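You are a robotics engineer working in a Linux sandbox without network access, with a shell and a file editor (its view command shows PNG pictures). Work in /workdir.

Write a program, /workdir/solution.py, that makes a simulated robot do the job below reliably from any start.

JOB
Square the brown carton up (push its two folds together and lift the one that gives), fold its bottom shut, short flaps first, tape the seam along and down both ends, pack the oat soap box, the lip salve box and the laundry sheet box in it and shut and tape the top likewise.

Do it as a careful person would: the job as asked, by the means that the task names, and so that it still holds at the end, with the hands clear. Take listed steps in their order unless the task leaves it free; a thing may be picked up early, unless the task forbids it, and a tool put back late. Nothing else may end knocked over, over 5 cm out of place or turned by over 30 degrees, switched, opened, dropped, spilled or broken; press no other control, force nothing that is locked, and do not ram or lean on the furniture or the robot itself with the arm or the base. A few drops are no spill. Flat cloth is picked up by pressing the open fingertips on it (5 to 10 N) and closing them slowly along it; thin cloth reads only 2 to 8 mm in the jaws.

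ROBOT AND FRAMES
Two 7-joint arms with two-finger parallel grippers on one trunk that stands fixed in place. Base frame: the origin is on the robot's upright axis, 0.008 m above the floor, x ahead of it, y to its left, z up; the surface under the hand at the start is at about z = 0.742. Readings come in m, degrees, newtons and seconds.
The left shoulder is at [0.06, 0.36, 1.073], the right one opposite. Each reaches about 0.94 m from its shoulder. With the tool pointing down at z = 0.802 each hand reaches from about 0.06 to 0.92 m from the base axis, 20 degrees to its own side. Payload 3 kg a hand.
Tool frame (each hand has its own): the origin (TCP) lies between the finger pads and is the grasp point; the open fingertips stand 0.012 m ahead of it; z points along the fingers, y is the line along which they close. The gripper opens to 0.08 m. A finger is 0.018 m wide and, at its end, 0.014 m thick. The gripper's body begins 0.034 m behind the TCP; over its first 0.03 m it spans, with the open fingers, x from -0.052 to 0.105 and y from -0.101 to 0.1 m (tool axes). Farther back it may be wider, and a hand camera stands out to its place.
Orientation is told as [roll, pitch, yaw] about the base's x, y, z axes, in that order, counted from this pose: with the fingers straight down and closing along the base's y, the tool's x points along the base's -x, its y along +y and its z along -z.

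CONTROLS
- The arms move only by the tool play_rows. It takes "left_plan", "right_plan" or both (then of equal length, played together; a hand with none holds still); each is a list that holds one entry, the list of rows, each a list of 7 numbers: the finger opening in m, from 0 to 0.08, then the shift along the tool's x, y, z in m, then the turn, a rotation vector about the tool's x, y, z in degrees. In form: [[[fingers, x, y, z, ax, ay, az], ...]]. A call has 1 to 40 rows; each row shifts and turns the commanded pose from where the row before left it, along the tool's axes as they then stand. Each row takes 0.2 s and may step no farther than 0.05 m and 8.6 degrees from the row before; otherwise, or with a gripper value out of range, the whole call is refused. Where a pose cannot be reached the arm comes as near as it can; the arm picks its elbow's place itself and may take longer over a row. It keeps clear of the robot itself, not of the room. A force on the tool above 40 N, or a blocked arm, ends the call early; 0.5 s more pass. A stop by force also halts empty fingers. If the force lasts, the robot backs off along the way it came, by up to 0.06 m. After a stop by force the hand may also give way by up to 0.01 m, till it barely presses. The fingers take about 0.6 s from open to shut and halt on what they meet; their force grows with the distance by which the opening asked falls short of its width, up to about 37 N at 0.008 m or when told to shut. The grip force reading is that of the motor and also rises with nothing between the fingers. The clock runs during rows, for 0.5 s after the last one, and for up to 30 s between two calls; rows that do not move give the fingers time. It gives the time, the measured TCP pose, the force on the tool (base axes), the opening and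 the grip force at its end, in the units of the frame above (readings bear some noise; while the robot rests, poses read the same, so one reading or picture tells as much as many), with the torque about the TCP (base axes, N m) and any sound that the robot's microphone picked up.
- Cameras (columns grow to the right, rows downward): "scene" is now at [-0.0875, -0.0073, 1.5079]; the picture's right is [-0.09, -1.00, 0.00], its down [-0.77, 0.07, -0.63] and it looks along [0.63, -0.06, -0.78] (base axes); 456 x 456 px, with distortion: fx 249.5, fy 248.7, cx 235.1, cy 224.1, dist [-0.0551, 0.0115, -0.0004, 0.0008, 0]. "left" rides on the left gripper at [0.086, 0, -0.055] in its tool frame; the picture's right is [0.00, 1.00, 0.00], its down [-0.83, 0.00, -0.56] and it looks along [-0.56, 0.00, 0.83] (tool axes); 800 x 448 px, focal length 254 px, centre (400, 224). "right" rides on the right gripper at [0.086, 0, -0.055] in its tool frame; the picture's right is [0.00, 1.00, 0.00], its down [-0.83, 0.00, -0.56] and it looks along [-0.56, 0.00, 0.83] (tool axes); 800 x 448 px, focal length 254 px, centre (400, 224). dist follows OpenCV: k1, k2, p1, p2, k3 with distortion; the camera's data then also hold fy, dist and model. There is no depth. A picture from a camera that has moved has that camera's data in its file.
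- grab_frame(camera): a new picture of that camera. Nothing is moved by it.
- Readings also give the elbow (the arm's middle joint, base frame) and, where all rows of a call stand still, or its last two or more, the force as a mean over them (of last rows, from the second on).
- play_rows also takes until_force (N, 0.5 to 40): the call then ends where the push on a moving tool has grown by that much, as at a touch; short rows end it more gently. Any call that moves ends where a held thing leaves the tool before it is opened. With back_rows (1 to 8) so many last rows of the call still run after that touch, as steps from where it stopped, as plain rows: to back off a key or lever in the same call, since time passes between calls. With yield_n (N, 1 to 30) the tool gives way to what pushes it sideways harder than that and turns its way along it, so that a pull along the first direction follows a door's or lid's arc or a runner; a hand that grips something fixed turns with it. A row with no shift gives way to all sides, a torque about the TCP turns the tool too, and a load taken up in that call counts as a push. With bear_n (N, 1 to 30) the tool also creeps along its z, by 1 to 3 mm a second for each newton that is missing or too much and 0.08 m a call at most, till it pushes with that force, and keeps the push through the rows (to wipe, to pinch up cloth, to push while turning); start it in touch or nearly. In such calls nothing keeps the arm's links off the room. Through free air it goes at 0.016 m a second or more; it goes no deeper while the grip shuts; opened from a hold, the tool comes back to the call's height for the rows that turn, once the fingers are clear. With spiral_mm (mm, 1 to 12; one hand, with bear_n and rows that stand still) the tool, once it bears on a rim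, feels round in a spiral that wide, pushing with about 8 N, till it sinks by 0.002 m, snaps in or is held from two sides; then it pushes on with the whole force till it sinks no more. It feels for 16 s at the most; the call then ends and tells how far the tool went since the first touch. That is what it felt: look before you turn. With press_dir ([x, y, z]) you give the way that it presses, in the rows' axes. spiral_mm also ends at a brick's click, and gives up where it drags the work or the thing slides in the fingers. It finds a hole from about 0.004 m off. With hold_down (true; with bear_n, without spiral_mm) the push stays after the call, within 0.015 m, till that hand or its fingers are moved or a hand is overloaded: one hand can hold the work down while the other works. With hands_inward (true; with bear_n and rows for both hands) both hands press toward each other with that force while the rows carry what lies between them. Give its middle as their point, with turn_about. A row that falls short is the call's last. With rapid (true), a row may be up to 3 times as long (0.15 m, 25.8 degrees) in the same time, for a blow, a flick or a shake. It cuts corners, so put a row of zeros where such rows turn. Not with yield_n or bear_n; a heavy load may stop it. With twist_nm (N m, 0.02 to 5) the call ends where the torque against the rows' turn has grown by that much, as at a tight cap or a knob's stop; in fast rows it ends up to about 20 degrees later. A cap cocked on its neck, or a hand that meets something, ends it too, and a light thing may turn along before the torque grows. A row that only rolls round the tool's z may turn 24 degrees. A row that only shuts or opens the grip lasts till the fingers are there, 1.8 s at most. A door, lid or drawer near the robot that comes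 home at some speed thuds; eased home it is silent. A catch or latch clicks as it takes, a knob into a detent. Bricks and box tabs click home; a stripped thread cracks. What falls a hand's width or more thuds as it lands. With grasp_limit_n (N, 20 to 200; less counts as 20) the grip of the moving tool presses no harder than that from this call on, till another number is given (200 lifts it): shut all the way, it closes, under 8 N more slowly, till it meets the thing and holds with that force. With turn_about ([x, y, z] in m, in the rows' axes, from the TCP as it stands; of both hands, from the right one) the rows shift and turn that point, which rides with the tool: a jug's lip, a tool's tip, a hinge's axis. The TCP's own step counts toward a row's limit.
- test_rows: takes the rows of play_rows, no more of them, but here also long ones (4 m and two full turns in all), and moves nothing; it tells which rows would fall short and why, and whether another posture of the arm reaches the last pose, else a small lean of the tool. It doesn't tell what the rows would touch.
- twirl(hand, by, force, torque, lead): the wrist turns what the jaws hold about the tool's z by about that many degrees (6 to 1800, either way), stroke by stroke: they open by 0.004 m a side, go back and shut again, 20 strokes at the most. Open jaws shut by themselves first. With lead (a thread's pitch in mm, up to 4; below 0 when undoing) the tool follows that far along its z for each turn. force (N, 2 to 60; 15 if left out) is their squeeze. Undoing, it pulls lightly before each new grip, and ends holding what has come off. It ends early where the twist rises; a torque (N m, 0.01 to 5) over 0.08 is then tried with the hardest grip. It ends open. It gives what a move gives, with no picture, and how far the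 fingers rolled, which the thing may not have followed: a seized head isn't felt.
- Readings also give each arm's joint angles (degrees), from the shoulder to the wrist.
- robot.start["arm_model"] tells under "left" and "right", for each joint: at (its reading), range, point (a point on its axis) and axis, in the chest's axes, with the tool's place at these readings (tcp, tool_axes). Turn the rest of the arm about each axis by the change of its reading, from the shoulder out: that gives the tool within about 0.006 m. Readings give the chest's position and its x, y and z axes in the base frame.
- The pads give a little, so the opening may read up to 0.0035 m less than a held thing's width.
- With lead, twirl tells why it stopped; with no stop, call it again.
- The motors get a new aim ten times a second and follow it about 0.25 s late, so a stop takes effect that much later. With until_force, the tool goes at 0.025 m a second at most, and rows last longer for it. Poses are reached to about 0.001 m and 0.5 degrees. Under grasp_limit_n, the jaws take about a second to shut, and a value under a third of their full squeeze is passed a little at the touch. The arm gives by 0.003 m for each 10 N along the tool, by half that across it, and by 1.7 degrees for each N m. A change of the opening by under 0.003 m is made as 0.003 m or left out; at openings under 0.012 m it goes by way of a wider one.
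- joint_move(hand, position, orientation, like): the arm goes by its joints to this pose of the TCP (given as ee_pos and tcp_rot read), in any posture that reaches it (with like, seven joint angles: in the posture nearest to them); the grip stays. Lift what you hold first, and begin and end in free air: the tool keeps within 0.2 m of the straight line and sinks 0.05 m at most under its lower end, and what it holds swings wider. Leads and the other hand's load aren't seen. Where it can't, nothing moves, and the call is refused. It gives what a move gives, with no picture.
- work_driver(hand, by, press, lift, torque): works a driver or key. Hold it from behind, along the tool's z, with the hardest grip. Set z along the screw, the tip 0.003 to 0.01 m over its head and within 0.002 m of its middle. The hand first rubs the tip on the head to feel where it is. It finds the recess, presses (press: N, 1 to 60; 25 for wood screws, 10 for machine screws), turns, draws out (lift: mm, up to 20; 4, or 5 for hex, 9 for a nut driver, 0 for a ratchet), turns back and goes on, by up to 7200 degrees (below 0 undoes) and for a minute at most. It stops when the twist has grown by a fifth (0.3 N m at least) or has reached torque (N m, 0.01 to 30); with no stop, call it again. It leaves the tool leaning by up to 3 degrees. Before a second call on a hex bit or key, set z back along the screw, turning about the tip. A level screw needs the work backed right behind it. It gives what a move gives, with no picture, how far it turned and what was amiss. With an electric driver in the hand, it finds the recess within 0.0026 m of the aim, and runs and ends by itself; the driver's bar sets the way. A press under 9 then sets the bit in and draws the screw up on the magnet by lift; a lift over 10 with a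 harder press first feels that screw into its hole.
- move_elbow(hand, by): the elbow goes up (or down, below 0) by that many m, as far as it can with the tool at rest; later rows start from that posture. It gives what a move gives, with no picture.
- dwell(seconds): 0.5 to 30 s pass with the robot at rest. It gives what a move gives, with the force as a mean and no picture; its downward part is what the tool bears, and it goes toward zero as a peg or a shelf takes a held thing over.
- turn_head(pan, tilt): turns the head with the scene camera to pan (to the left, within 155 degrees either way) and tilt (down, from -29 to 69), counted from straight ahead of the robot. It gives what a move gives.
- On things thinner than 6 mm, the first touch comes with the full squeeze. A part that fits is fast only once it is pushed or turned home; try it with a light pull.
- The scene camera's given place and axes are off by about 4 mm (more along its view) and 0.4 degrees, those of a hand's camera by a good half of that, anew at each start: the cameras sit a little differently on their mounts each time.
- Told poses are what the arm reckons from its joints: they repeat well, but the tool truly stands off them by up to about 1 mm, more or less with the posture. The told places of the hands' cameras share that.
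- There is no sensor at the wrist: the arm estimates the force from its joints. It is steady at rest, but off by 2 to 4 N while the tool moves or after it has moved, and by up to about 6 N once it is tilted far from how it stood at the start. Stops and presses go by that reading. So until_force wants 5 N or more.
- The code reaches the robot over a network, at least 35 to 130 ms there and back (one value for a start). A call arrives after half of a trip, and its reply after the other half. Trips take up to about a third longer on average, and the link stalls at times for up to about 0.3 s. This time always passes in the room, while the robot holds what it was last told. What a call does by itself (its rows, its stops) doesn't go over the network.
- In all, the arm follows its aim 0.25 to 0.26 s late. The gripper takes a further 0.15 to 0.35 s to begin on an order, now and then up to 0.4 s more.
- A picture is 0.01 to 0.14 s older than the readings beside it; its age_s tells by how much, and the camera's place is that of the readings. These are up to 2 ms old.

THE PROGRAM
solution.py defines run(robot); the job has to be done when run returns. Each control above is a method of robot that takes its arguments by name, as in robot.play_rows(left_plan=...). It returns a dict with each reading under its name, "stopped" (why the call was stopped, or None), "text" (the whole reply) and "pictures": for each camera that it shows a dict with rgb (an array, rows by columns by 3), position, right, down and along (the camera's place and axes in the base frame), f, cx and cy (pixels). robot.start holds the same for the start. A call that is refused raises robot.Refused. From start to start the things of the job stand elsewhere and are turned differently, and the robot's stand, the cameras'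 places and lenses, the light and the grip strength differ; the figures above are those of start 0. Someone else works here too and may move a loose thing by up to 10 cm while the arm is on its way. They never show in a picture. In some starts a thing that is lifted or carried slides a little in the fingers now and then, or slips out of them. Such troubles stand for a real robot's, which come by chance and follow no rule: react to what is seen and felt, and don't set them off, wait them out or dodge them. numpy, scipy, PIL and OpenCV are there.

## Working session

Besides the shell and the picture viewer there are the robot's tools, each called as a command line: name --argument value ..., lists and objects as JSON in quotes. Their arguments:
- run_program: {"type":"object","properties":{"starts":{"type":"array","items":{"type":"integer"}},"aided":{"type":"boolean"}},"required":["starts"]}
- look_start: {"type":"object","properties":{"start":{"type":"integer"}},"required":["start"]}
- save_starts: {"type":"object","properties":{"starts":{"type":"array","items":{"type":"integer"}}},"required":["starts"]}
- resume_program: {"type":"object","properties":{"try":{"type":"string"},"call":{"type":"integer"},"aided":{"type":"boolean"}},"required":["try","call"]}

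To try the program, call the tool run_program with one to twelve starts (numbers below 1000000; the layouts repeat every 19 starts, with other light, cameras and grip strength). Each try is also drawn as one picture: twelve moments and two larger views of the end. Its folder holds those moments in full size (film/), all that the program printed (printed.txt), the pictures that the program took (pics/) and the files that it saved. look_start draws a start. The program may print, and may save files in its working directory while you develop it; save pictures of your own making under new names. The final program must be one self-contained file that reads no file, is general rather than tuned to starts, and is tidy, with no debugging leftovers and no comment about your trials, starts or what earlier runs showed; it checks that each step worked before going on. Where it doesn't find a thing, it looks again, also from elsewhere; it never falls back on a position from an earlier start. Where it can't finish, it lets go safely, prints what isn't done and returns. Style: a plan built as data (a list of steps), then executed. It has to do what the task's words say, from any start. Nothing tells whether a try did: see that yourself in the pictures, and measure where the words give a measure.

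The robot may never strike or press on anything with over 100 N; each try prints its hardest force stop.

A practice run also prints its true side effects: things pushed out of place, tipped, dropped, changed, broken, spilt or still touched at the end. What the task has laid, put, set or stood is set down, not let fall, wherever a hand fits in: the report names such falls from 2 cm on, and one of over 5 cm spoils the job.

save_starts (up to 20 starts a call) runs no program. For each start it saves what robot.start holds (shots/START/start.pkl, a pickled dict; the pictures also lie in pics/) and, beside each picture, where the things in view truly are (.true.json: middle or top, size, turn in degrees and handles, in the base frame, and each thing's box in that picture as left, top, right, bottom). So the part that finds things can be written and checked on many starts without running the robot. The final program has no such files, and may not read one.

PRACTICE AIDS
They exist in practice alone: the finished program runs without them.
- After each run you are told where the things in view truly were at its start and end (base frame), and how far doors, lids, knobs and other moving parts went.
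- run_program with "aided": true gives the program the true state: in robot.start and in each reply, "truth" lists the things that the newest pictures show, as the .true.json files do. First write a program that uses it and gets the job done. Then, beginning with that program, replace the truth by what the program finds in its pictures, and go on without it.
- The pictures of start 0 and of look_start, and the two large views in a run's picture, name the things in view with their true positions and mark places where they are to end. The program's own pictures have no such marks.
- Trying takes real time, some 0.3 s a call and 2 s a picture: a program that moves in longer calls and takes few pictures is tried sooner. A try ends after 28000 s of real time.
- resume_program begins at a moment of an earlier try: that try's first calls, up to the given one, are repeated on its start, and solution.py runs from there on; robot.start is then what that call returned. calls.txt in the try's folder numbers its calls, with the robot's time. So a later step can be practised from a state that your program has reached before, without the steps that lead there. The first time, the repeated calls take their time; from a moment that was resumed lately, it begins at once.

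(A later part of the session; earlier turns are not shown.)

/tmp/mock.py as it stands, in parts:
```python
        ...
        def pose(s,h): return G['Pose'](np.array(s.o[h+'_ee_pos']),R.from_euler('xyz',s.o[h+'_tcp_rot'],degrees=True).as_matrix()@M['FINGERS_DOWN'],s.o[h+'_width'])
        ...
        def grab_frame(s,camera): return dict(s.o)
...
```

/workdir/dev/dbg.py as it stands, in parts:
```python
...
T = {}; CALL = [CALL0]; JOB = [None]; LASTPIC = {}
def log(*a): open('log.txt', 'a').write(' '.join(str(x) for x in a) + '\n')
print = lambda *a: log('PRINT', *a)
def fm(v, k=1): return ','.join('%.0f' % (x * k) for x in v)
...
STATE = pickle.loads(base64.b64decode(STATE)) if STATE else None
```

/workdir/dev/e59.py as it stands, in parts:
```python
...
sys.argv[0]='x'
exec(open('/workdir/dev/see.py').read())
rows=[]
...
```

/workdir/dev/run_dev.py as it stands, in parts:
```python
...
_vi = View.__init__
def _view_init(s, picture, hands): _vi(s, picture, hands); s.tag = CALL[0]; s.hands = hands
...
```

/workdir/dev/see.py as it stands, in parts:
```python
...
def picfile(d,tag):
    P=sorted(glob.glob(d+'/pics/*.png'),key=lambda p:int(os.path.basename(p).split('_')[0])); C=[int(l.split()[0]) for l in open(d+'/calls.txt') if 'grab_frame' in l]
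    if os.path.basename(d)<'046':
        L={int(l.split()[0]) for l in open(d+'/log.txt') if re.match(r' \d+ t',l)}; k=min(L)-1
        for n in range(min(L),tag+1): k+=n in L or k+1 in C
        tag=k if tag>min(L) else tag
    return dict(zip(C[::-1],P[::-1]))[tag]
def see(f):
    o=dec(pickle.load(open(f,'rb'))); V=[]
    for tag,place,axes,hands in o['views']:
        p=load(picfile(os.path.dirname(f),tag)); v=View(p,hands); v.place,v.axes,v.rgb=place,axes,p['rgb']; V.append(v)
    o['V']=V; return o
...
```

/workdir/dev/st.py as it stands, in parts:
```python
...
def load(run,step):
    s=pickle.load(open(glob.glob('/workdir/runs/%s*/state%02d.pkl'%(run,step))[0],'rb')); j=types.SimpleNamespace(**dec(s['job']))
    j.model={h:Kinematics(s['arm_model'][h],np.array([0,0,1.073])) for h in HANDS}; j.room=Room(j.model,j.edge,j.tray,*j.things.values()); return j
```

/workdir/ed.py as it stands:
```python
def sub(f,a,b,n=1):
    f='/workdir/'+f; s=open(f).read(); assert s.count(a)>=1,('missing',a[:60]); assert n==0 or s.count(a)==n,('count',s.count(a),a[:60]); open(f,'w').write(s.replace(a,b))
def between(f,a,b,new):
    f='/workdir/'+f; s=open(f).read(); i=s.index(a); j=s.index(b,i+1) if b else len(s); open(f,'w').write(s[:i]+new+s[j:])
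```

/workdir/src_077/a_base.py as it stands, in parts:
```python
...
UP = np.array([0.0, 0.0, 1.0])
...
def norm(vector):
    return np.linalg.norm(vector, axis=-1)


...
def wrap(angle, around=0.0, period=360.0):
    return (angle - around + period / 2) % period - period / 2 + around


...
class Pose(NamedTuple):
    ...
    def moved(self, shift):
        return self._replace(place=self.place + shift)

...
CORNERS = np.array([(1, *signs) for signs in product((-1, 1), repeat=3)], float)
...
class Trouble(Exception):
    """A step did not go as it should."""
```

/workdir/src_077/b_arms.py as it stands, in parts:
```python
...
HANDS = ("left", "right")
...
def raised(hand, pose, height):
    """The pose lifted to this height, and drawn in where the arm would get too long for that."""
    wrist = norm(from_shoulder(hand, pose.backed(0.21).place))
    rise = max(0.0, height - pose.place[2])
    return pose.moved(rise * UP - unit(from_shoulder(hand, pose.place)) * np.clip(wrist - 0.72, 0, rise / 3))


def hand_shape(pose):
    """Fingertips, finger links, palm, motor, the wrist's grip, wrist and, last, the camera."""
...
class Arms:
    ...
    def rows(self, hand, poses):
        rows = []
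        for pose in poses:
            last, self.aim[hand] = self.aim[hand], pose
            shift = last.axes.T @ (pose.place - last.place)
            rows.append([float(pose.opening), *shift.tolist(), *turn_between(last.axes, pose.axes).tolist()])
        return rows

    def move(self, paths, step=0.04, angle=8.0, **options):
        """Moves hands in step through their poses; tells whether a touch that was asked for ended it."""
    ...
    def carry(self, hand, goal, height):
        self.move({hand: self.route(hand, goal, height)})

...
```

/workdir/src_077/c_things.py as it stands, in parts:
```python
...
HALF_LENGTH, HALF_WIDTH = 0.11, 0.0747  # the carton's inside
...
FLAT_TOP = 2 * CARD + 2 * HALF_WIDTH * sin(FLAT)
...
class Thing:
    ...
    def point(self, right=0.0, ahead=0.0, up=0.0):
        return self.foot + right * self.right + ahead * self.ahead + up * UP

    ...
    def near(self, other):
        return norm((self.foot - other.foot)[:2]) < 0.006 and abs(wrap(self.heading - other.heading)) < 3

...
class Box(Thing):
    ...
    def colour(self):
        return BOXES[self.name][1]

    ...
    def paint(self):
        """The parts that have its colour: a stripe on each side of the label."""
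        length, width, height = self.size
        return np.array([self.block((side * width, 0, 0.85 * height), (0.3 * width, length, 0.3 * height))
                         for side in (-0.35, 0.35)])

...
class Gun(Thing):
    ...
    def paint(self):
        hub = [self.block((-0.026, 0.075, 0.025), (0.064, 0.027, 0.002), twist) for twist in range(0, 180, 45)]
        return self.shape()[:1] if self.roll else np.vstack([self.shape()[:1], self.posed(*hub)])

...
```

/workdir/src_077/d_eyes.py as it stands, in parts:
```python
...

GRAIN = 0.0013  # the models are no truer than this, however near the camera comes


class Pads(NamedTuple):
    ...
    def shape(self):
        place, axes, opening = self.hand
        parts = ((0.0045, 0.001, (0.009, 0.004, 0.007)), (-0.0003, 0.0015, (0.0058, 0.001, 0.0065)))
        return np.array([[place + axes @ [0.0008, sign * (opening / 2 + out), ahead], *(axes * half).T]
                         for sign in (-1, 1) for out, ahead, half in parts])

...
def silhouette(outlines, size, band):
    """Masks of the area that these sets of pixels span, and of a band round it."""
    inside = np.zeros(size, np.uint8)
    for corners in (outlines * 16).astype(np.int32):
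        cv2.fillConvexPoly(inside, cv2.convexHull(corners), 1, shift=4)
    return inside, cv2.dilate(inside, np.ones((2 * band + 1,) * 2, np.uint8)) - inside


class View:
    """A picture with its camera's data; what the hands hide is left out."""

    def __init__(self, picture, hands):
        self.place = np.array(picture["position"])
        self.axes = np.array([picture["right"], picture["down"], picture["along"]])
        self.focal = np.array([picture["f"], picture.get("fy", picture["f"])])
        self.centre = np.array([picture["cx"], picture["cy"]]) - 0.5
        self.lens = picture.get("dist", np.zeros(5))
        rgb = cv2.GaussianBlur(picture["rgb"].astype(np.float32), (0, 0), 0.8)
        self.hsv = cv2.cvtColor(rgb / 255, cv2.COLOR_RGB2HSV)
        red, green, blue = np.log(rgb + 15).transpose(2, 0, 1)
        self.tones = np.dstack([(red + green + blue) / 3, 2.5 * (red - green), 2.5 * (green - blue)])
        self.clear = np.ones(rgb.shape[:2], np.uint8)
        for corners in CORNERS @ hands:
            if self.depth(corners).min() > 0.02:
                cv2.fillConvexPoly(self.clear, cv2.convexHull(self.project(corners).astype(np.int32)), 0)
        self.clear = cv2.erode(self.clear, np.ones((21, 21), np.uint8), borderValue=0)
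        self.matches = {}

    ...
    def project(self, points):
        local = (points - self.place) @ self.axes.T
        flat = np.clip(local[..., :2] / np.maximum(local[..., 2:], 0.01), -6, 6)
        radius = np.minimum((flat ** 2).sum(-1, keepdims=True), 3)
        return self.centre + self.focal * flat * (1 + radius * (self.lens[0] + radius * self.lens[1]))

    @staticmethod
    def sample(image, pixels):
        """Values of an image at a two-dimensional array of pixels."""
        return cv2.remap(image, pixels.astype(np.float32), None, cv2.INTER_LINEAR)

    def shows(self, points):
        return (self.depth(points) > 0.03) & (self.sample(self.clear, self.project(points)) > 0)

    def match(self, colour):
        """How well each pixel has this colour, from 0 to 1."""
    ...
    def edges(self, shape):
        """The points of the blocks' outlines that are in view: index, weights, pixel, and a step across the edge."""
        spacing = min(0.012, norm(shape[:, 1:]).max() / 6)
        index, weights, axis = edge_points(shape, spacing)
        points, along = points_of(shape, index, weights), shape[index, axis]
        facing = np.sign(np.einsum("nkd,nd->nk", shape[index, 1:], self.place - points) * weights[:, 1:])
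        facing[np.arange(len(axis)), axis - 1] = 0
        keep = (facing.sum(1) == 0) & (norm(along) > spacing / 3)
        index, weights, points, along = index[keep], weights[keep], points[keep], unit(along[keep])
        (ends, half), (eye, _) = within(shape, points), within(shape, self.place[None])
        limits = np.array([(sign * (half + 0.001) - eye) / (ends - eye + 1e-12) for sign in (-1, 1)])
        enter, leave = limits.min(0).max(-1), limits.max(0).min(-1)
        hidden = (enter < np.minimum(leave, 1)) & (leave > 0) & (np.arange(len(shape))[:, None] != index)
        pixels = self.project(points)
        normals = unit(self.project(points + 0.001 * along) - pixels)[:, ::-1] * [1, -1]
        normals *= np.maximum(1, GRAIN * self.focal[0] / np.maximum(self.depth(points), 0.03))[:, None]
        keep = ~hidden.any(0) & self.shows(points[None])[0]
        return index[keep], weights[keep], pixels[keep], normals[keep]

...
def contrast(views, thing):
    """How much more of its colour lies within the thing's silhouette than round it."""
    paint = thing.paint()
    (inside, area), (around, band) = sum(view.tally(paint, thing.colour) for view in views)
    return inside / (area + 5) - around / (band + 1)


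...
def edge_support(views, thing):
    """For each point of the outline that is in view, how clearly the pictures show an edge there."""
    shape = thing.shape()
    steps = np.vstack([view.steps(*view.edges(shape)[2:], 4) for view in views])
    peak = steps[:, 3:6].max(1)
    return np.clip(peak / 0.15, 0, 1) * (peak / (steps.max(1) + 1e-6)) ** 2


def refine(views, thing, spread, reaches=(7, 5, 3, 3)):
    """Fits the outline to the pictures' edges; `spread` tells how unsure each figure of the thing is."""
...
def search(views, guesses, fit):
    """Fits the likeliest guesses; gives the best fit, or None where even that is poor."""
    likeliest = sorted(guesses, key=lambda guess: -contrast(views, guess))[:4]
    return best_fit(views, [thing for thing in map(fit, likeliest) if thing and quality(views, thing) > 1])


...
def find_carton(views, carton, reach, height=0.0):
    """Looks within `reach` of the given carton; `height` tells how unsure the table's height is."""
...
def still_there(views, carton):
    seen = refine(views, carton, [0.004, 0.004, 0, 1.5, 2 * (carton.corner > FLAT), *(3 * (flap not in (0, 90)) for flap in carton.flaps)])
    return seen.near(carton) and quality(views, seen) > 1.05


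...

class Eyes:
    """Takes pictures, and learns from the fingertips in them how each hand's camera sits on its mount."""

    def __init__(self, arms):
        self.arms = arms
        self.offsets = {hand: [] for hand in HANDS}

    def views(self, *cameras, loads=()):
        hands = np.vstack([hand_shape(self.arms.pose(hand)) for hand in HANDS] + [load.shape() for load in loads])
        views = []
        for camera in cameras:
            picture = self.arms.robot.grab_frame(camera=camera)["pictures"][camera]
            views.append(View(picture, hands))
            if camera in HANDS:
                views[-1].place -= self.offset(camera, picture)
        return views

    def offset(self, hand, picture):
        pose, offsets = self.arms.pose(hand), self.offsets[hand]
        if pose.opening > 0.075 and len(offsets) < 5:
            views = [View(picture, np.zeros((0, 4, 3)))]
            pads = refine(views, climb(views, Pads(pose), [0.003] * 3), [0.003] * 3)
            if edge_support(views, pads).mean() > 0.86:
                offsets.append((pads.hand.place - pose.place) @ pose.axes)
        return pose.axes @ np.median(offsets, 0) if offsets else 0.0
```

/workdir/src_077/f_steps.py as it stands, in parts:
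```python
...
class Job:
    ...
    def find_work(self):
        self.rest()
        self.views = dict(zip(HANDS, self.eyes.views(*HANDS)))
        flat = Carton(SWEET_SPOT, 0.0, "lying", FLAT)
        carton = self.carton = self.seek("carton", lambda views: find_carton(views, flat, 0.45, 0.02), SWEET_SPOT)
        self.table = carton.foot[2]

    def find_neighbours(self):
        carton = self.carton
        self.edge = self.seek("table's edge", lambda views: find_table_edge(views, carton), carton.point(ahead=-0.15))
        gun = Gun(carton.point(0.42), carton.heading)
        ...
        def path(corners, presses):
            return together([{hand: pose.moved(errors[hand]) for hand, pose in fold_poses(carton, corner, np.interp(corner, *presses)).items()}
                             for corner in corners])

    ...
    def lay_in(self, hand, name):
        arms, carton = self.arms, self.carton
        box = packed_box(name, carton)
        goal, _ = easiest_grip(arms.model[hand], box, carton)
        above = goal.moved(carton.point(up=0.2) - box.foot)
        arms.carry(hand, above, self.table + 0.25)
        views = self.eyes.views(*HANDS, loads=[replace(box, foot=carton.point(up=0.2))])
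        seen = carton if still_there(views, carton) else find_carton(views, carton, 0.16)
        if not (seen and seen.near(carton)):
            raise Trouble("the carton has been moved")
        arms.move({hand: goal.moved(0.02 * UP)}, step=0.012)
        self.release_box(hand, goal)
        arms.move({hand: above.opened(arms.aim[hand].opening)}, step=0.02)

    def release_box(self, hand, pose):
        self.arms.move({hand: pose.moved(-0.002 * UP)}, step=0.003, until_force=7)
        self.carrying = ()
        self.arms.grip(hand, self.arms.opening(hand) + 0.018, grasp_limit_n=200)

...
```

```bash
cd /workdir; cat dev/run_dev.py; cat dev/mock.py; sed -n 410,602p src/f_steps.py
```

```text
def err(a, t, per=360):
    if a is None: return 'NONE'
    s = '%s/%.1f' % (fm(a.foot - t.foot, 1000), wrap(a.heading - t.heading, 0, per))
    return s + (' c%.0f f%s' % (a.corner - t.corner, fm(np.subtract(a.flaps, t.flaps))) if isinstance(a, Carton) else ' ROLL %d' % a.roll if isinstance(a, Gun) and a.roll != t.roll else ' FORM %s' % fm(a.size, 1000) if isinstance(a, Box) and a.size != t.size else '')
def spied(name, find):
    def call(views, thing, *a):
        t0 = _time.time(); found = find(views, thing, *a); t = None
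        try: t = {'carton': lambda: true_carton(thing), 'gun': true_gun, 'box': lambda: true_box(thing.name)}[name]()
        except Exception: pass
        if name == 'carton' and T.get('brown carton', {}).get('_call', -9) < CALL[0] - 2: t = None
        q = 'q%.2f,%.2f' % (contrast(views, found), edge_support(views, found).mean()) if found else ''
        log('   SEE', CALL[0], name, 'r%s' % (a[:1] or '?'), *(('true', show(t), 'err', err(found, t, 180 if name == 'box' else 360)) if t else (show(found) if found else 'NONE',)), q)
        pickle.dump(dict(name=name, guess=enc(thing), true=t and enc(t), found=found and enc(found), args=a, views=[(v.tag, v.place, v.axes, v.hands) for v in views]), open('see%03d_%s%d.pkl' % (CALL[0], name, len(SEES)), 'wb')); SEES.append(1)
        return found
    return call
SEES = []
find_carton, find_gun, find_box = spied('carton', find_carton), spied('gun', find_gun), spied('box', find_box)
_st = still_there
still_there = lambda views, carton: spied('carton', lambda v, c, r: c if _st(v, c) else None)(views, carton, 0)
_vi = View.__init__
def _view_init(s, picture, hands): _vi(s, picture, hands); s.tag = CALL[0]; s.hands = hands
View.__init__ = _view_init
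_ts = taped_share
def taped_share(views, carton):
    r = _ts(views, carton); log('%s taped %.2f' % ('NOTE' if r < 1 else '  ', r)); return r
_pt = Job.press_tape
def _press(s, *a):
    r = _pt(s, *a); log('  ' if all(r) else 'NOTE', 'pressed', fm(r)); return r
Job.press_tape = _press
_choose = choose
def choose(options, margins, favour=0):
    t0 = _time.time(); o = _choose(options, margins, favour)
    if len(options) > 100:
        v = list(margins(o)); log('   CHOSE', show(o) if isinstance(o, Thing) else [show(x) if isinstance(x, Thing) else np.round(x, 2).tolist() for x in o], 'm%.0f#%d %.0fs' % (min(v), np.argmin(v), _time.time() - t0))
    return o
_run = run; _Job = Job; _PLAN = list(PLAN)
def run(robot):
    global Job
    if STATE: T.update(STATE['T'])
    robot = Spy(robot); job = JOB[0] = _Job(robot); Job = lambda r: job
    if STATE:
        job.__dict__.update(dec(STATE['job'])); job.eyes.offsets = STATE['offsets']
        if 'boxes' in job.__dict__: job.things = {GUN: job.__dict__.pop('gun'), **job.__dict__.pop('boxes')}
    def wrapped(i, step):
        def call(job):
            if i not in BEGUN:
                BEGUN.add(i); pickle.dump(dict(call=CALL[0], T=T, offsets=job.eyes.offsets, arm_model=robot.start['arm_model'], job=enc({k: v for k, v in job.__dict__.items() if k not in ('arms', 'eyes', 'views', 'forms', 'put_back')})), open('state%02d.pkl' % i, 'wb'))
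            if i > LAST: raise StopIteration
            log('STEP', i, step.name, 'call', CALL[0], 't%.0f' % job.arms.reading['time'])
            try:
                if step.chore: job.place_for(step.chore)
                step.action(job)
            except (Trouble, robot.Refused) as e:
                log('TROUBLE', i, '#%d' % CALL[0], *[f.name for f in traceback.extract_tb(e.__traceback__)[1:] if f.name not in ('move', 'call')], str(e)[:150])
                for c in ('scene', 'left', 'right'): robot.grab_frame(camera=c)
                if not RETRY: raise StopIteration
                raise
            if i == 2: log('   table %.4f edge %s' % (job.table, show(job.edge)), 'true %.4f' % zt() if 'toiletries tray' in T else '')
        return Step(step.name, call)
    BEGUN = set(); PLAN[:] = [wrapped(i, s) for i, s in enumerate(_PLAN) if i >= FIRST]
    try: _run(robot); log('END t%.0f' % job.arms.reading['time'])
    except StopIteration: log('STOPPED')
    except Exception: log('CRASH', traceback.format_exc()[-900:])
_tt = _Job.touch_table
def _touch(s, hand):
    r = _tt(s, hand); log('%s touch %s %.1f' % ('NOTE' if abs(r[2]) > 0.002 else '  ', hand, 1000 * r[2])); return r
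_Job.touch_table = _touch
# offline smoke test of solution.py: ideal world, no pictures.  mock.py layouts...
import os,sys,pickle,shutil
import numpy as np
os.chdir('/workdir'); G=globals()
exec(''.join(open('dev/%s.py'%f).read().split('if __name__')[0]+'\n' for f in ('off2','tr','draw','top')),G)
for k in map(int,sys.argv[1:]):
    M={'__name__':'m'}; import types; sys.modules['m']=types.ModuleType('m'); exec(compile(open('/workdir/solution.py').read(),'solution.py','exec'),M)
    o=G['layout'](k); S=G['S0']; H=M['HANDS']; R=M['Rotation']; K=G['K']; rep=M['replace']
    conv=lambda t:M[type(t).__name__](**t.__dict__)
    class Robot:
        class Refused(Exception): pass
        def __init__(s): s.start=S; s.o=dict(S,text='heard: rip, snap',stopped=None); s.n=0; s.low=[]
        def pose(s,h): return G['Pose'](np.array(s.o[h+'_ee_pos']),R.from_euler('xyz',s.o[h+'_tcp_rot'],degrees=True).as_matrix()@M['FINGERS_DOWN'],s.o[h+'_width'])
        def put(s,h,p,q): s.o.update({h+'_ee_pos':p.place,h+'_tcp_rot':R.from_matrix(p.axes@M['FINGERS_DOWN']).as_euler('xyz',degrees=True),h+'_width':p.opening,h+'_joint angles':np.degrees(q)})
        def play_rows(s,**kw):
            s.n+=1; s.o['stopped']=None
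            for h in H:
                if h+'_plan' not in kw: continue
                P=[s.pose(h)]
                for r in kw[h+'_plan'][0]:
                    assert 0<=r[0]<=0.08 and np.linalg.norm(r[1:4])<=0.05 and np.linalg.norm(r[4:])<=8.6,r
                    P.append(G['Pose'](P[-1].place+P[-1].axes@r[1:4],P[-1].axes@M['turn'](r[4:],1),r[0]))
                    if 'until_force' in kw and P[-1].place[2]<o['carton'].foot[2]+(0.025 if kw['until_force']==8 else 0.014): s.o['stopped']='as was asked'; break
                q,m=K[h].follow(P[::4]+P[-1:],s.o[h+'_joint angles']); s.put(h,P[-1],q[-1]); n=len(P)
                if m<-1: s.low.append('%s:%s%d'%([f.f_code.co_name for f,_ in __import__('traceback').walk_stack(sys._getframe()) if isinstance(f.f_locals.get('self'),JOB)][0],h[0],m))
            s.o['time']+=0.2*n+0.5; return dict(s.o)
        def joint_move(s,hand,position,orientation,like):
            s.o.update({hand+'_ee_pos':position,hand+'_tcp_rot':orientation,hand+'_joint angles':like}); s.o['time']+=2.5; return dict(s.o,stopped=None)
        def dwell(s,seconds): s.o['time']+=seconds; return dict(s.o)
        def grab_frame(s,camera): return dict(s.o)
    JOB=M.get('_Job',M['Job']); turned=[0]
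    def fc(v,c,reach,height=0): return conv(o['carton']) if height else c
    def fb(v,b,reach): return rep(b,**{a:getattr(next(o[n] for n in M['BOXES'] if o[n].size==b.size),a) for a in ('foot','heading')}) if reach==0.35 else b
    def ts(v,c):
        if sys._getframe(1).f_code.co_name!='bottom_up': return 1
        turned[0]+=1; return turned[0]<2
    M.update(find_carton=fc,still_there=lambda v,c:True,find_gun=lambda v,g,r:conv(o['gun']),find_box=fb,taped_share=ts,find_table_edge=lambda v,c:conv(o['edge']),best_fit=lambda v,f:f[-1])
    M['shows_inside']=lambda *a:True; M['Eyes'].views=lambda s,*c,**k:[None]*len(c); M['Arms'].holds=lambda s,h,w:True
    shutil.rmtree('/tmp/mock%d'%k,ignore_errors=True); os.makedirs('/tmp/mock%d'%k); os.chdir('/tmp/mock%d'%k)
    r=Robot(); M['run'](r); print(k,'t%.0f'%r.o['time'],*r.low,*([l[:150] for l in open('log.txt').read().split('\n')[-4:] if not l.startswith((' ','STEP')) or 'File' in l] if os.path.exists('log.txt') else []),flush=True); os.chdir('/workdir')

    def tape(self):
        def holds():
            return self.tape_laid and taped_share(self.views.values(), self.carton) > 0.8

        if not holds():
            self.hold_flaps()
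            self.take_gun()
            self.lay_tape()
            self.put_gun_back()
            self.look_at_carton()
            if not holds():
                raise Trouble("the tape does not hold all along")
        self.tape_laid = False

    def hold_flaps(self):
        """The left hand presses the long flaps shut; that may shift the carton."""
        carton = self.carton
        self.approach_carton({"left": straddle_pose(carton, -0.08)})
        self.arms.move({"left": straddle_pose(carton, 0.010)}, step=0.006)
        shut = replace(carton, flaps=SHUT)
        self.carton = find_carton(self.eyes.views(*HANDS), shut, 0.05) or self.look_at_carton(("right",), flaps=SHUT)
        self.forms = [replace(self.carton, flaps=carton.flaps)]

    def take_gun(self):
        """A gun that has fallen and rolled over is first brought onto its side plate again."""
        arms = self.arms
        for _ in range(5):
            gun = self.hover(GUN, "right", find_gun, lambda gun: gun_grip_pose(replace(gun, roll=0)), self.get_at_gun)
            self.gun_home = self.gun_home or replace(gun, roll=0)
            grip, width = gun_grip_pose(gun), REEL_WIDTH if gun.roll % 180 else HANDLE_WIDTH
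            grip = grip.opened(min(0.08, width + 0.038))
            arms.move({"right": [grip.moved(0.04 * UP), grip]}, step=0.01)
            arms.grip("right", 0.0)
            if not arms.holds("right", width):
                raise Trouble("the tape gun is not between the fingers")
            self.carrying, self.put_back = ("right",), self.set_down if gun.roll else self.put_gun_back
            self.snug = arms.opening("right")
            arms.shift({"right": 0.1 * UP}, step=0.02)
            if not gun.roll:
                return
            self.turn_gun(gun.roll)
        raise Trouble("the tape gun does not come to lie on its side plate")

    def get_at_gun(self, gun):
        """Where the carton leaves the hand no room, fingertips on the gun's reel draw it aside."""
        arms, carton = self.arms, self.carton
        if headroom(gun, carton) > 0:
            return gun
        poses = [Pose(gun.hub() + 0.015 * out + 0.04 * UP, leaning(UP, out, PAD_LEAN - 2), 0.03)
                 for out in (-carton.ahead, carton.right, -carton.right)]
        pose = choose(poses, lambda pose: [ENOUGH * gap_between(hand_shape(pose), carton.bulk()) / 0.005,
                                           arms.model["right"].margin([pose])])
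        self.travel({"right": pose.moved(0.04 * UP)})
        arms.shift({"right": -0.05 * UP}, step=0.0015, until_force=8)
        arms.shift({"right": -0.003 * UP}, step=0.001)
        arms.shift({"right": -0.1 * carton.ahead}, step=0.008)
        gun = self.things[GUN] = self.look(GUN, lambda views: find_gun(views, gun, 0.3), gun.foot - 0.1 * carton.ahead, ("right",))
        if headroom(gun, carton) < 0:
            raise Trouble("the tape gun lies too near the carton")
        return gun

    def turn_gun(self, roll):
        arms, home = self.arms, self.gun_home

        def margins(gun):
            low = gun_turn_pose(gun).moved(-0.04 * UP)
            yield ENOUGH * min(gap_between(shape, self.carton.bulk()) for shape in (hand_shape(low.backed(0.05)), gun.nose())) / 0.03
            yield arms.model["right"].margin([low.moved(0.1 * UP), low, low.backed(0.1)])

        gun = choose([Gun(home.foot, home.heading + change, roll) for change in sorted(range(-80, 81, 20), key=abs)], margins)
        self.things[GUN] = replace(gun, roll=270 if roll == 180 else 0)
        arms.carry("right", gun_turn_pose(gun), self.table + 0.2)
        self.set_down()
        arms.grip("right", min(0.08, arms.opening("right") + 0.038))
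        arms.move({"right": arms.aim["right"].backed(0.1)}, step=0.02)

    def press_tape(self, stations, normal, depth, at_ease):
        """Rolls along one face, pressing harder where no tape is heard to come off the roll; tells where it was."""
        arms, carton, (out, up) = self.arms, self.carton, normal
        enough, ripped = 11 if up else 8, []
        for along, height, pitch in stations:
            while True:
                rise = ROLLER_RADIUS - depth
                creep = np.clip(PRYING * (arms.opening("right") - self.snug), 0, 0.02) * (out < 1)
                pose = roller_pose(carton, along + out * rise - up * creep, height + up * rise - out * creep, pitch)
                arms.move({"right": pose}, step=0.005)
                push = (arms.force("right") - at_ease) @ (out * carton.right + up * UP)
                if arms.heard("rip") or push > enough or depth > 0.018:
                    break
                depth += 0.0015
            depth -= 0.0003 * max(0.0, push - enough - 2)
            ripped.append(arms.heard("rip"))
            arms.wait(0.5)  # lest two rips sound as one
        return ripped

    def lay_tape(self):
        """Up the far end, along the seam and down the near end, where tipping the gun cuts the tape."""
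        arms, carton = self.arms, self.carton
        seam = [(along, 0, np.interp(along, [-END, 0.04], [45, 80])) for along in np.linspace(0.1, -0.109, 12)]
        beside, *approach = gun_approach(carton)
        arms.carry("right", beside, self.table + carton.lid)
        arms.move({"right": approach}, step=0.015)
        at_ease = arms.force("right")
        ripped = self.press_tape([(END, -down, 80) for down in TAB[::-1]], (1, 0), 0.005, at_ease)
        arms.move({"right": [roller_pose(carton, END + out, height, 80) for out, height in
                             ((0.012, 0), (0.011, 0.011), (0, 0.016), (-0.012, 0.016))]}, step=0.005)
        ripped += self.press_tape(seam[:3], (0, 1), 0.005, at_ease)
        self.change_hold()
        ripped += self.press_tape(seam[3:], (0, 1), 0.005, at_ease)
        arms.move({"left": steady_pose(carton, 0.010, PAD_LEAN)}, angle=4)
        arms.move({"right": [roller_pose(carton, -END - out, height, pitch) for out, height, pitch in
                             ((0.010, 0.008, 40), (0.018, 0.002, 32), (0.019, -0.01, 23))]}, step=0.005)
        ripped += self.press_tape([(-END, -down, 23) for down in TAB], (-1, 0), 0.002, arms.force("right"))
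        for pitch in range(42, 64, 4):
            arms.move({"right": roller_pose(carton, -END - 0.01, -TAB[-1], pitch)}, step=0.01)
            if arms.heard("snap"):
                break
        self.tape_laid = ripped[0] and ripped[-1] and np.mean(ripped) > 0.8
        arms.shift({"right": -0.04 * carton.right}, step=0.01)
        arms.shift({"right": -0.06 * carton.ahead}, step=0.02)

    def change_hold(self):
        """Takes the left hand off the seam, round to the side."""
        arms, carton = self.arms, self.carton
        arms.move({"left": straddle_pose(carton, -0.04)}, step=0.01)
        arms.shift({"left": 0.16 * carton.ahead})
        arms.carry("left", steady_pose(carton, -0.04, 28).moved(0.1 * carton.ahead), 0)
        arms.move({"left": steady_pose(carton, -0.015, 28)}, step=0.01)
        arms.move({"left": steady_pose(carton, 0.007, 28)}, step=0.003)

    def put_gun_back(self):
        arms, carton = self.arms, self.carton
        arms.move({"right": raised("right", arms.aim["right"], self.table + carton.lid + 0.23)}, step=0.02)
        arms.shift({"left": 0.05 * UP}, step=0.01)
        arms.shift({"left": 0.12 * carton.ahead})
        self.rest("left")
        self.lay_gun_down()

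    def lay_gun_down(self):
        arms, grip = self.arms, gun_grip_pose(self.gun_home)
        if not arms.holds("right", HANDLE_WIDTH):
            raise Trouble("the tape gun has slipped out of the fingers")
        arms.carry("right", grip.moved(0.05 * UP), arms.aim["right"].place[2])
        arms.move({"right": grip}, step=0.004, until_force=12)
        arms.grip("right", 0.06)
        self.carrying, self.things[GUN], self.gun_home = (), self.gun_home, None


# ---------------------------------------------------------------- the plan

class Step(NamedTuple):
    name: str
    action: Callable
    chore: Callable = None  # the carton is first slid to a place that suits it


PLAN = [Step("find the flat carton", Job.find_work),
        Step("feel how high the table is", Job.feel_table),
        Step("find the table's edge, the tape gun and the boxes", Job.find_neighbours),
        Step("push the carton's folds together and lift one", Job.open_up),
        Step("square the carton up", Job.square_up),
        Step("stand the carton bottom up", Job.stand_up),
        Step("fold the bottom's short flaps", Job.fold_short_flaps, folding_short),
        Step("fold the bottom's long flaps", Job.fold_long_flaps, folding_long),
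        Step("tape the bottom's seam along and down both ends", Job.tape, taping),
        Step("turn the carton over", Job.turn_over, rolling),
        *[Step(f"pack the {name}", partial(Job.pack, name=name), packing) for name in BOXES],
        Step("fold the top's short flaps", Job.fold_short_flaps, folding_short),
        Step("fold the top's long flaps", Job.fold_long_flaps, folding_long),
        Step("tape the top's seam along and down both ends", Job.tape, taping),
        Step("take the hands away", Job.rest)]
ATTEMPTS = 8


def run(robot):
    job = Job(robot)
    for index, step in enumerate(PLAN):
        for attempt in range(ATTEMPTS):
            try:
                if attempt:
                    job.recover()
                if step.chore:
                    job.place_for(step.chore)
                step.action(job)
                break
            except (Trouble, robot.Refused) as trouble:
                print(f"Could not {step.name}: {trouble}")
        else:
            with suppress(Trouble):
                job.let_go()
            print("Not done:", "; ".join(left.name for left in PLAN[index:]))
            return
```

```bash
cd /workdir; export OMP_NUM_THREADS=1; python3 - <<'E'
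from ed import *
f='src/d_eyes.py'
sub(f,'''GRAIN = 0.0013  # the models are no truer than this, however near the camera comes
''','''GRAIN = 0.0013  # the models are no truer than this, however near the camera comes
CARD_TINT = np.array([1.32, 1.0, 0.64])  # red, green and blue of the card, to a camera without a colour cast
''')
sub(f,'def __init__(self, picture, hands):','def __init__(self, picture, hands, gains=1.0):')
sub(f,'''        self.focal = np.array([picture["f"], picture.get("fy", picture["f"])])
''','''        self.focal = picture["f"]
''')
sub(f,'''        self.lens = picture.get("dist", np.zeros(5))
        rgb = cv2.GaussianBlur(picture["rgb"].astype(np.float32), (0, 0), 0.8)
        self.hsv = cv2.cvtColor(rgb / 255, cv2.COLOR_RGB2HSV)
        red, green, blue = np.log(rgb + 15).transpose(2, 0, 1)
''','''        self.rgb = cv2.GaussianBlur(np.minimum(picture["rgb"] * gains, 255).astype(np.float32), (0, 0), 0.8)
        self.hsv = cv2.cvtColor(self.rgb / 255, cv2.COLOR_RGB2HSV)
        red, green, blue = np.log(self.rgb + 15).transpose(2, 0, 1)
''')
sub(f,'''        flat = np.clip(local[..., :2] / np.maximum(local[..., 2:], 0.01), -6, 6)
        radius = np.minimum((flat ** 2).sum(-1, keepdims=True), 3)
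        return self.centre + self.focal * flat * (1 + radius * (self.lens[0] + radius * self.lens[1]))
''','''        return self.centre + self.focal * np.clip(local[..., :2] / np.maximum(local[..., 2:], 0.01), -6, 6)
''')
sub(f,'GRAIN * self.focal[0]','GRAIN * self.focal')
between(f,'class Eyes:','    def offset(','''class Eyes:
    """Takes the hands' pictures, and corrects them for what it has learnt of each camera."""

    def __init__(self, arms):
        self.arms = arms
        self.offsets = {hand: [] for hand in HANDS}
        self.gains = {hand: np.ones(3) for hand in HANDS}

    def views(self, *hands, loads=()):
        hiding = np.vstack([hand_shape(self.arms.pose(hand)) for hand in HANDS] + [load.shape() for load in loads])
        views = []
        for hand in hands:
            picture = self.arms.robot.grab_frame(camera=hand)["pictures"][hand]
            views.append(View(picture, hiding, self.gains[hand]))
            views[-1].place -= self.offset(hand, picture)
        return views

    def balance(self, views, carton):
        """Learns the cameras' colour casts from the flat carton."""
        ticks = np.linspace(-0.1, 0.1, 12)
        points = np.array([[carton.point(HALF_WIDTH + right, ahead, FLAT_TOP) for right in ticks for ahead in ticks]])
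        for hand, view in views.items():
            colours = view.sample(view.rgb, view.project(points))[view.shows(points)]
            if len(colours):
                gains = self.gains[hand] * CARD_TINT / np.median(colours, 0)
                self.gains[hand] = np.clip(gains / gains.mean(), 0.8, 1.25)

''')
sub(f,'''    def offset(self, hand, picture):
''','''    def offset(self, hand, picture):
        """How far the camera sits off its told place, by the fingertips in its pictures."""
''')
f='src/f_steps.py'
sub(f,'''        self.table = carton.foot[2]

    def find_neighbours''','''        self.table = carton.foot[2]
        self.eyes.balance(self.views, carton)
        self.views = dict(zip(HANDS, self.eyes.views(*HANDS)))

    def find_neighbours''')
f='dev/run_dev.py'
sub(f,"def _view_init(s, picture, hands): _vi(s, picture, hands);","def _view_init(s, picture, hands, *a): _vi(s, picture, hands, *a);")
sub(f,"job.eyes.offsets = STATE['offsets']\n","job.eyes.offsets = STATE['offsets']; job.eyes.gains = STATE.get('gains', job.eyes.gains)\n")
sub(f,"offsets=job.eyes.offsets,","offsets=job.eyes.offsets, gains=job.eyes.gains,")
sub(f,"            if i == 2: log(","            if i == 0: log('   gains', *(fm(g, 100) for g in job.eyes.gains.values()))\n            if i == 2: log(")
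sub('dev/mock.py',"M['shows_inside']=lambda *a:True;","M['shows_inside']=M['Eyes'].balance=lambda *a:True;")
sub('dev/see.py',"def see(f):","def see(f,gains=None):")
sub('dev/see.py',"p=load(picfile(os.path.dirname(f),tag)); v=View(p,hands); v.place,v.axes,v.rgb=place,axes,p['rgb']; V.append(v)","pf=picfile(os.path.dirname(f),tag); p=load(pf); cam=pf.split('_')[-1][:-4]; v=View(p,hands,gains[cam] if gains else 1.0); v.cam=cam; v.place,v.axes,v.rgb=place,axes,v.rgb.astype(np.uint8) if gains else p['rgb']; V.append(v)")
E
cat > dev/e61.py <<'E'
import sys
sys.argv[0]='x'
exec(open('/workdir/dev/see.py').read())
seen=set(); GA={}; rows=[]
for d in sorted(glob.glob('/workdir/runs/0[4-7]*'))[::-1]:
    st=d.split('start')[-1]
    if st in seen or os.path.basename(d)<'046': continue
    F=sorted(glob.glob(d+'/see00*_carton0.pkl'))
    if not F: continue
    seen.add(st)
    o=see(F[0]); e=Eyes(None)
    if not o['found']: continue
    e.balance({v.cam:v for v in o['V']},o['found']); GA[d]=e.gains
    for f in sorted(glob.glob(d+'/see*_box*.pkl')+glob.glob(d+'/see*_gun*.pkl')+glob.glob(d+'/see*_carton*.pkl')[::5]):
        try: a,b=see(f),see(f,e.gains)
        except Exception as x: continue
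        t=a['true']
        if not t or not a['found']: continue
        rows.append((st,getattr(t,'name',a['name']),contrast(a['V'],t),contrast(b['V'],t),os.path.basename(f)))
pickle.dump(GA,open('gains.pkl','wb'))
G=np.log([g for v in GA.values() for g in v.values()]); print(len(G),G.mean(0),G.std(0),G.min(0),G.max(0))
for n in sorted({r[1] for r in rows}):
    A=np.array([r[2:4] for r in rows if r[1]==n]); print(n,len(A),'mean',A.mean(0),'sd',A.std(0),'p2',np.percentile(A,2,0),'p10',np.percentile(A,10,0),'min',A.min(0))
E
cd dev; time python3 e61.py
```

```text
Traceback (most recent call last):
  File "/workdir/dev/e61.py", line 11, in <module>
    o=see(F[0]); e=Eyes(None)
  File "<string>", line 22, in see
  File "/workdir/src/d_eyes.py", line 44, in __init__
    self.clear = np.ones(rgb.shape[:2], np.uint8)
                         ^^^
NameError: name 'rgb' is not defined. Did you mean: 'self.rgb'?

real	0m0.383s
user	0m0.318s
sys	0m0.056s
```

```bash
cd /workdir; export OMP_NUM_THREADS=1; sed -i 's/np.ones(rgb.shape\[:2\], np.uint8)/np.ones(red.shape, np.uint8)/' src/d_eyes.py; cd dev; time python3 e61.py
```

```text
82 [ 0.004  0.005 -0.012] [0.045 0.035 0.055] [-0.101 -0.076 -0.142] [0.145 0.087 0.123]
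carton 441 mean [0.731 0.781] sd [0.119 0.098] p2 [0.448 0.576] p10 [0.578 0.653] min [0.351 0.471]
gun 160 mean [0.754 0.744] sd [0.099 0.104] p2 [0.533 0.498] p10 [0.626 0.609] min [0.476 0.457]
laundry sheet box 96 mean [0.608 0.591] sd [0.131 0.143] p2 [0.331 0.296] p10 [0.406 0.356] min [0.289 0.2  ]
lip salve box 93 mean [0.715 0.717] sd [0.14  0.157] p2 [0.407 0.296] p10 [0.53  0.542] min [0.376 0.247]
oat soap box 101 mean [0.599 0.669] sd [0.172 0.165] p2 [0.289 0.365] p10 [0.388 0.405] min [0.259 0.262]
real	1m24.837s
user	1m17.926s
sys	0m4.492s
```

```bash
cd /workdir; export OMP_NUM_THREADS=1; cat > dev/e62.py <<'E'
import sys
sys.argv[0]='x'
exec(open('/workdir/dev/see.py').read())
GA=pickle.load(open('gains.pkl','rb')); rows=[]
for d,g in GA.items():
    for f in sorted(glob.glob(d+'/see*_box*.pkl')+glob.glob(d+'/see*_gun*.pkl')+glob.glob(d+'/see*_carton*.pkl')[::10]):
        try: O=[see(f,{h:x**p for h,x in g.items()}) for p in (0,0.5,1)]
        except Exception as x: continue
        t=O[0]['true']
        if not t: continue
        if not O[0]['found'] and O[0]['name']!='box': continue
        v=O[1]['V'][0]; hsv=''
        if O[0]['name']=='box':
            m,_=silhouette(v.project(CORNERS@t.paint()),v.clear.shape,2); m=cv2.erode(m,np.ones((3,3),np.uint8))&v.clear>0
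            if m.sum(): x=v.hsv[m]; x[:,0]=wrap(x[:,0],np.mean(t.colour.hue)); hsv=np.percentile(x,[25,50,75],0).T.round(2).tolist()
        rows.append((d.split('/')[-1],getattr(t,'name',O[0]['name']),[contrast(o['V'],t) for o in O],os.path.basename(f),bool(O[0]['found']),hsv))
for n in sorted({r[1] for r in rows}):
    A=np.array([r[2] for r in rows if r[1]==n and r[4]]); print(n,len(A),'mean',A.mean(0),'sd',A.std(0),'p2',np.percentile(A,2,0),'p10',np.percentile(A,10,0),'min',A.min(0))
    if 'box' in n:
        for r in sorted([r for r in rows if r[1]==n],key=lambda r:r[2][1])[:9]: print('   ',r[0],r[3],np.round(r[2],2),r[4],r[5])
E
cd dev; time python3 e62.py
```

```text
carton 228 mean [0.723 0.764 0.777] sd [0.112 0.093 0.093] p2 [0.474 0.571 0.589] p10 [0.576 0.636 0.65 ] min [0.388 0.518 0.518]
gun 160 mean [0.754 0.754 0.744] sd [0.099 0.094 0.104] p2 [0.533 0.548 0.498] p10 [0.626 0.63  0.609] min [0.476 0.495 0.457]
laundry sheet box 96 mean [0.608 0.6   0.591] sd [0.131 0.133 0.143] p2 [0.331 0.313 0.296] p10 [0.406 0.393 0.356] min [0.289 0.27  0.2  ]
    063_start54 see012_box5.pkl [0.03 0.07 0.17] False [[236.29, 240.81, 246.56], [0.04, 0.11, 0.21], [0.75, 0.87, 0.93]]
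    063_start56 see012_box5.pkl [0.15 0.16 0.17] False [[220.02, 228.51, 340.78], [0.06, 0.09, 0.3], [0.54, 0.65, 0.85]]
    077_start130 see012_box5.pkl [0.27 0.21 0.16] False [[213.99, 221.44, 224.2], [0.03, 0.17, 0.32], [0.72, 0.83, 0.89]]
    076_start132 see012_box5.pkl [0.22 0.22 0.23] False [[221.86, 230.81, 248.84], [0.07, 0.14, 0.4], [0.6, 0.7, 0.81]]
    057_start51 see310_box55.pkl [0.22 0.23 0.23] False 
    057_start51 see310_box56.pkl [0.22 0.23 0.23] False 
    075_start59 see014_box6.pkl [0.36 0.27 0.2 ] True [[220.83, 224.09, 227.73], [0.13, 0.23, 0.35], [0.66, 0.78, 0.85]]
    071_start61 see012_box5.pkl [0.35 0.31 0.28] True [[212.74, 220.35, 222.95], [0.11, 0.27, 0.39], [0.67, 0.79, 0.86]]
    077_start135 see015_box7.pkl [0.3  0.31 0.32] True [[223.98, 225.91, 231.45], [0.18, 0.36, 0.53], [0.58, 0.76, 0.85]]
lip salve box 93 mean [0.715 0.731 0.717] sd [0.14  0.136 0.157] p2 [0.407 0.404 0.296] p10 [0.53  0.549 0.542] min [0.376 0.371 0.247]
    075_start112 see011_box4.pkl [-0.05 -0.04 -0.03] False [[6.16, 16.73, 47.86], [0.02, 0.05, 0.12], [0.89, 0.93, 0.94]]
    076_start127 see023_box6.pkl [0. 0. 0.] False 
    077_start133 see015_box5.pkl [0.12 0.06 0.02] False [[-87.67, -26.6, -18.48], [0.06, 0.1, 0.16], [0.86, 0.89, 0.92]]
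    075_start59 see012_box4.pkl [0.09 0.1  0.08] False [[4.75, 27.18, 59.74], [0.04, 0.08, 0.16], [0.99, 1.0, 1.0]]
    076_start129 see012_box4.pkl [0.15 0.17 0.18] False [[-20.13, -18.06, -16.09], [0.11, 0.22, 0.26], [0.79, 0.86, 0.9]]
    077_start135 see012_box4.pkl [0.19 0.21 0.24] False [[-84.84, -33.02, -23.8], [0.07, 0.13, 0.25], [0.78, 0.85, 0.88]]
    049_start66 see015_box6.pkl [0.29 0.26 0.1 ] False [[-4.96, -0.29, 9.88], [0.14, 0.21, 0.26], [0.92, 0.97, 0.99]]
    049_start66 see014_box5.pkl [0.32 0.29 0.12] False [[-4.51, 0.05, 9.73], [0.14, 0.21, 0.27], [0.91, 0.96, 0.99]]
    075_start105 see012_box4.pkl [0.32 0.34 0.3 ] False [[-5.14, -1.08, 6.19], [0.19, 0.25, 0.3], [0.86, 0.93, 0.98]]
oat soap box 101 mean [0.599 0.658 0.669] sd [0.172 0.163 0.165] p2 [0.289 0.349 0.365] p10 [0.388 0.391 0.405] min [0.259 0.26  0.262]
    046_start47 see312_box53.pkl [-0.   -0.01 -0.02] False [[29.0, 29.76, 30.64], [0.56, 0.57, 0.57], [0.27, 0.27, 0.28]]
    046_start47 see268_box43.pkl [-0.   -0.01 -0.03] False [[28.79, 29.56, 30.26], [0.56, 0.57, 0.58], [0.25, 0.26, 0.27]]
    046_start47 see290_box48.pkl [-0.   -0.01 -0.02] False [[28.81, 29.59, 30.28], [0.55, 0.56, 0.57], [0.28, 0.29, 0.3]]
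    046_start47 see288_box47.pkl [-0.   -0.01 -0.01] False [[29.12, 29.78, 30.56], [0.56, 0.57, 0.58], [0.26, 0.27, 0.28]]
    046_start47 see292_box49.pkl [-0.   -0.01 -0.02] False [[28.53, 29.31, 30.01], [0.55, 0.57, 0.58], [0.26, 0.27, 0.29]]
    046_start47 see270_box44.pkl [-0.   -0.01 -0.03] False [[28.25, 29.07, 29.83], [0.56, 0.57, 0.59], [0.25, 0.26, 0.28]]
    046_start47 see266_box42.pkl [-0.   -0.01 -0.01] False [[28.71, 29.44, 30.33], [0.57, 0.58, 0.59], [0.24, 0.25, 0.26]]
    046_start47 see310_box52.pkl [-0.   -0.   -0.02] False [[28.49, 29.32, 30.02], [0.56, 0.57, 0.58], [0.25, 0.26, 0.27]]
    046_start47 see263_box41.pkl [-0.   -0.   -0.02] False [[28.66, 29.54, 30.4], [0.57, 0.58, 0.59], [0.25, 0.26, 0.27]]
real	1m23.644s
user	1m20.295s
sys	0m3.975s
```

```bash
cd /workdir; export OMP_NUM_THREADS=1; python3 - <<'E'
from ed import *
f='src/d_eyes.py'
sub(f,'''"""Learns the cameras' colour casts from the flat carton."""''','''"""Learns the cameras' colour casts from the flat carton; half of its tint is put down to the card itself."""''')
sub(f,'''                gains = self.gains[hand] * CARD_TINT / np.median(colours, 0)
                self.gains[hand] = np.clip(gains / gains.mean(), 0.8, 1.25)
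''','''                gains = np.sqrt(CARD_TINT / np.median(colours, 0))
                self.gains[hand] = gains / gains.mean()
''')
E
cat > dev/e63.py <<'E'
import sys
sys.argv[0]='x'
exec(open('/workdir/dev/see.py').read())
GA=pickle.load(open('gains.pkl','rb')); rows=[]
for d,g in GA.items():
    if os.path.basename(d)<'071': continue
    L=open(d+'/log.txt').read().split('\n')
    for a,b in zip(L,L[1:]):
        m=re.match(r'   SEE (\d+) carton r0 .* upr',b)
        if m and re.search(r'w(4[6-9]|5[0-5])\.',a):
            f=sorted(glob.glob(d+'/see%03d_carton*'%int(m[1])),key=len)[0]
            o=see(f,{h:x**.5 for h,x in g.items()}); c=o['guess']; V=o['V']
            s=refine(V,c,[0.004,0.004,0,1.5,2,0,0,3,3])
            rows.append((contrast(V,s),edge_support(V,s).mean(),1000*norm(s.foot-c.foot),abs(s.heading-c.heading),d.split('/')[-1],m[1]))
A=np.array([r[:4] for r in rows]); print(len(A),np.percentile(A,[0,5,50,95,100],0))
for k in range(2):
  for r in sorted(rows,key=lambda r:r[k])[:12]: print(np.round(r[:4],2),r[4:])
E
cd dev; time python3 e63.py
```

```text
80 [[0.408 0.65  0.123 0.002]
 [0.514 0.738 0.72  0.028]
 [0.671 0.838 1.616 0.24 ]
 [0.81  0.893 3.217 0.562]
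 [0.838 0.901 5.106 0.699]]
[0.41 0.83 1.74 0.08] ('075_start59', '279')
[0.42 0.87 1.51 0.06] ('075_start59', '259')
[0.48 0.86 1.48 0.12] ('075_start59', '299')
[0.49 0.83 1.68 0.36] ('077_start130', '270')
[0.52 0.83 2.47 0.05] ('071_start63', '296')
[0.52 0.89 1.1  0.3 ] ('077_start130', '290')
[0.53 0.87 1.48 0.56] ('071_start57', '280')
[0.53 0.84 2.26 0.13] ('071_start63', '316')
[0.53 0.86 1.87 0.21] ('077_start130', '250')
[0.55 0.85 1.28 0.38] ('071_start57', '301')
[0.55 0.82 1.34 0.46] ('071_start61', '281')
[0.56 0.82 2.47 0.06] ('071_start63', '276')
[0.62 0.65 2.26 0.03] ('076_start127', '360')
[0.82 0.71 1.91 0.06] ('071_start60', '272')
[0.81 0.73 1.59 0.03] ('071_start60', '314')
[0.68 0.73 3.22 0.3 ] ('071_start65', '270')
[0.64 0.74 2.   0.46] ('076_start127', '340')
[0.67 0.74 1.61 0.38] ('075_start107', '274')
[0.81 0.75 0.93 0.21] ('077_start138', '283')
[0.78 0.75 0.73 0.07] ('076_start132', '275')
[0.68 0.78 1.19 0.31] ('075_start107', '254')
[0.77 0.78 0.86 0.01] ('076_start108', '361')
[0.67 0.78 1.44 0.32] ('071_start62', '272')
[0.56 0.79 1.81 0.36] ('071_start64', '394')
real	0m6.227s
user	0m5.999s
sys	0m0.204s
```

```bash
cd /workdir; export OMP_NUM_THREADS=1; python3 - <<'E'
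from ed import *
f='src/f_steps.py'
between(f,'''        arms.carry(hand, above, self.table + 0.25)
        views''','''        self.release_box(hand, goal)''','''
        def seen_from(pose):
            arms.carry(hand, pose, self.table + 0.25)
            views = self.eyes.views(*HANDS, loads=[replace(box, foot=box.foot + pose.place - goal.place)])
            return carton if still_there(views, carton) else find_carton(views, carton, 0.16)

        seen = seen_from(above) or seen_from(raised(hand, above, self.table + 0.33))
        if not (seen and seen.near(carton)):
            raise Trouble("the carton has been moved")
        arms.move({hand: [above, goal.moved(0.02 * UP)]}, step=0.012)
''')
E
RETRY=1 python3 mk.py dev; time python3 dev/mock.py 2 13; python3 -c "
for s in range(133,190): print(s,s%19,end='; ')"
```

```text
2 t826 END t826 
13 t895 END t895 
133 0; 134 1; 135 2; 136 3; 137 4; 138 5; 139 6; 140 7; 141 8; 142 9; 143 10; 144 11; 145 12; 146 13; 147 14; 148 15; 149 16; 150 17; 151 18; 152 0; 153 1; 154 2; 155 3; 156 4; 157 5; 158 6; 159 7; 160 8; 161 9; 162 10; 163 11; 164 12; 165 13; 166 14; 167 15; 168 16; 169 17; 170 18; 171 0; 172 1; 173 2; 174 3; 175 4; 176 5; 177 6; 178 7; 179 8; 180 9; 181 10; 182 11; 183 12; 184 13; 185 14; 186 15; 187 16; 188 17; 189 18; 
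real	1m17.448s
user	1m17.364s
sys	0m0.068s
```

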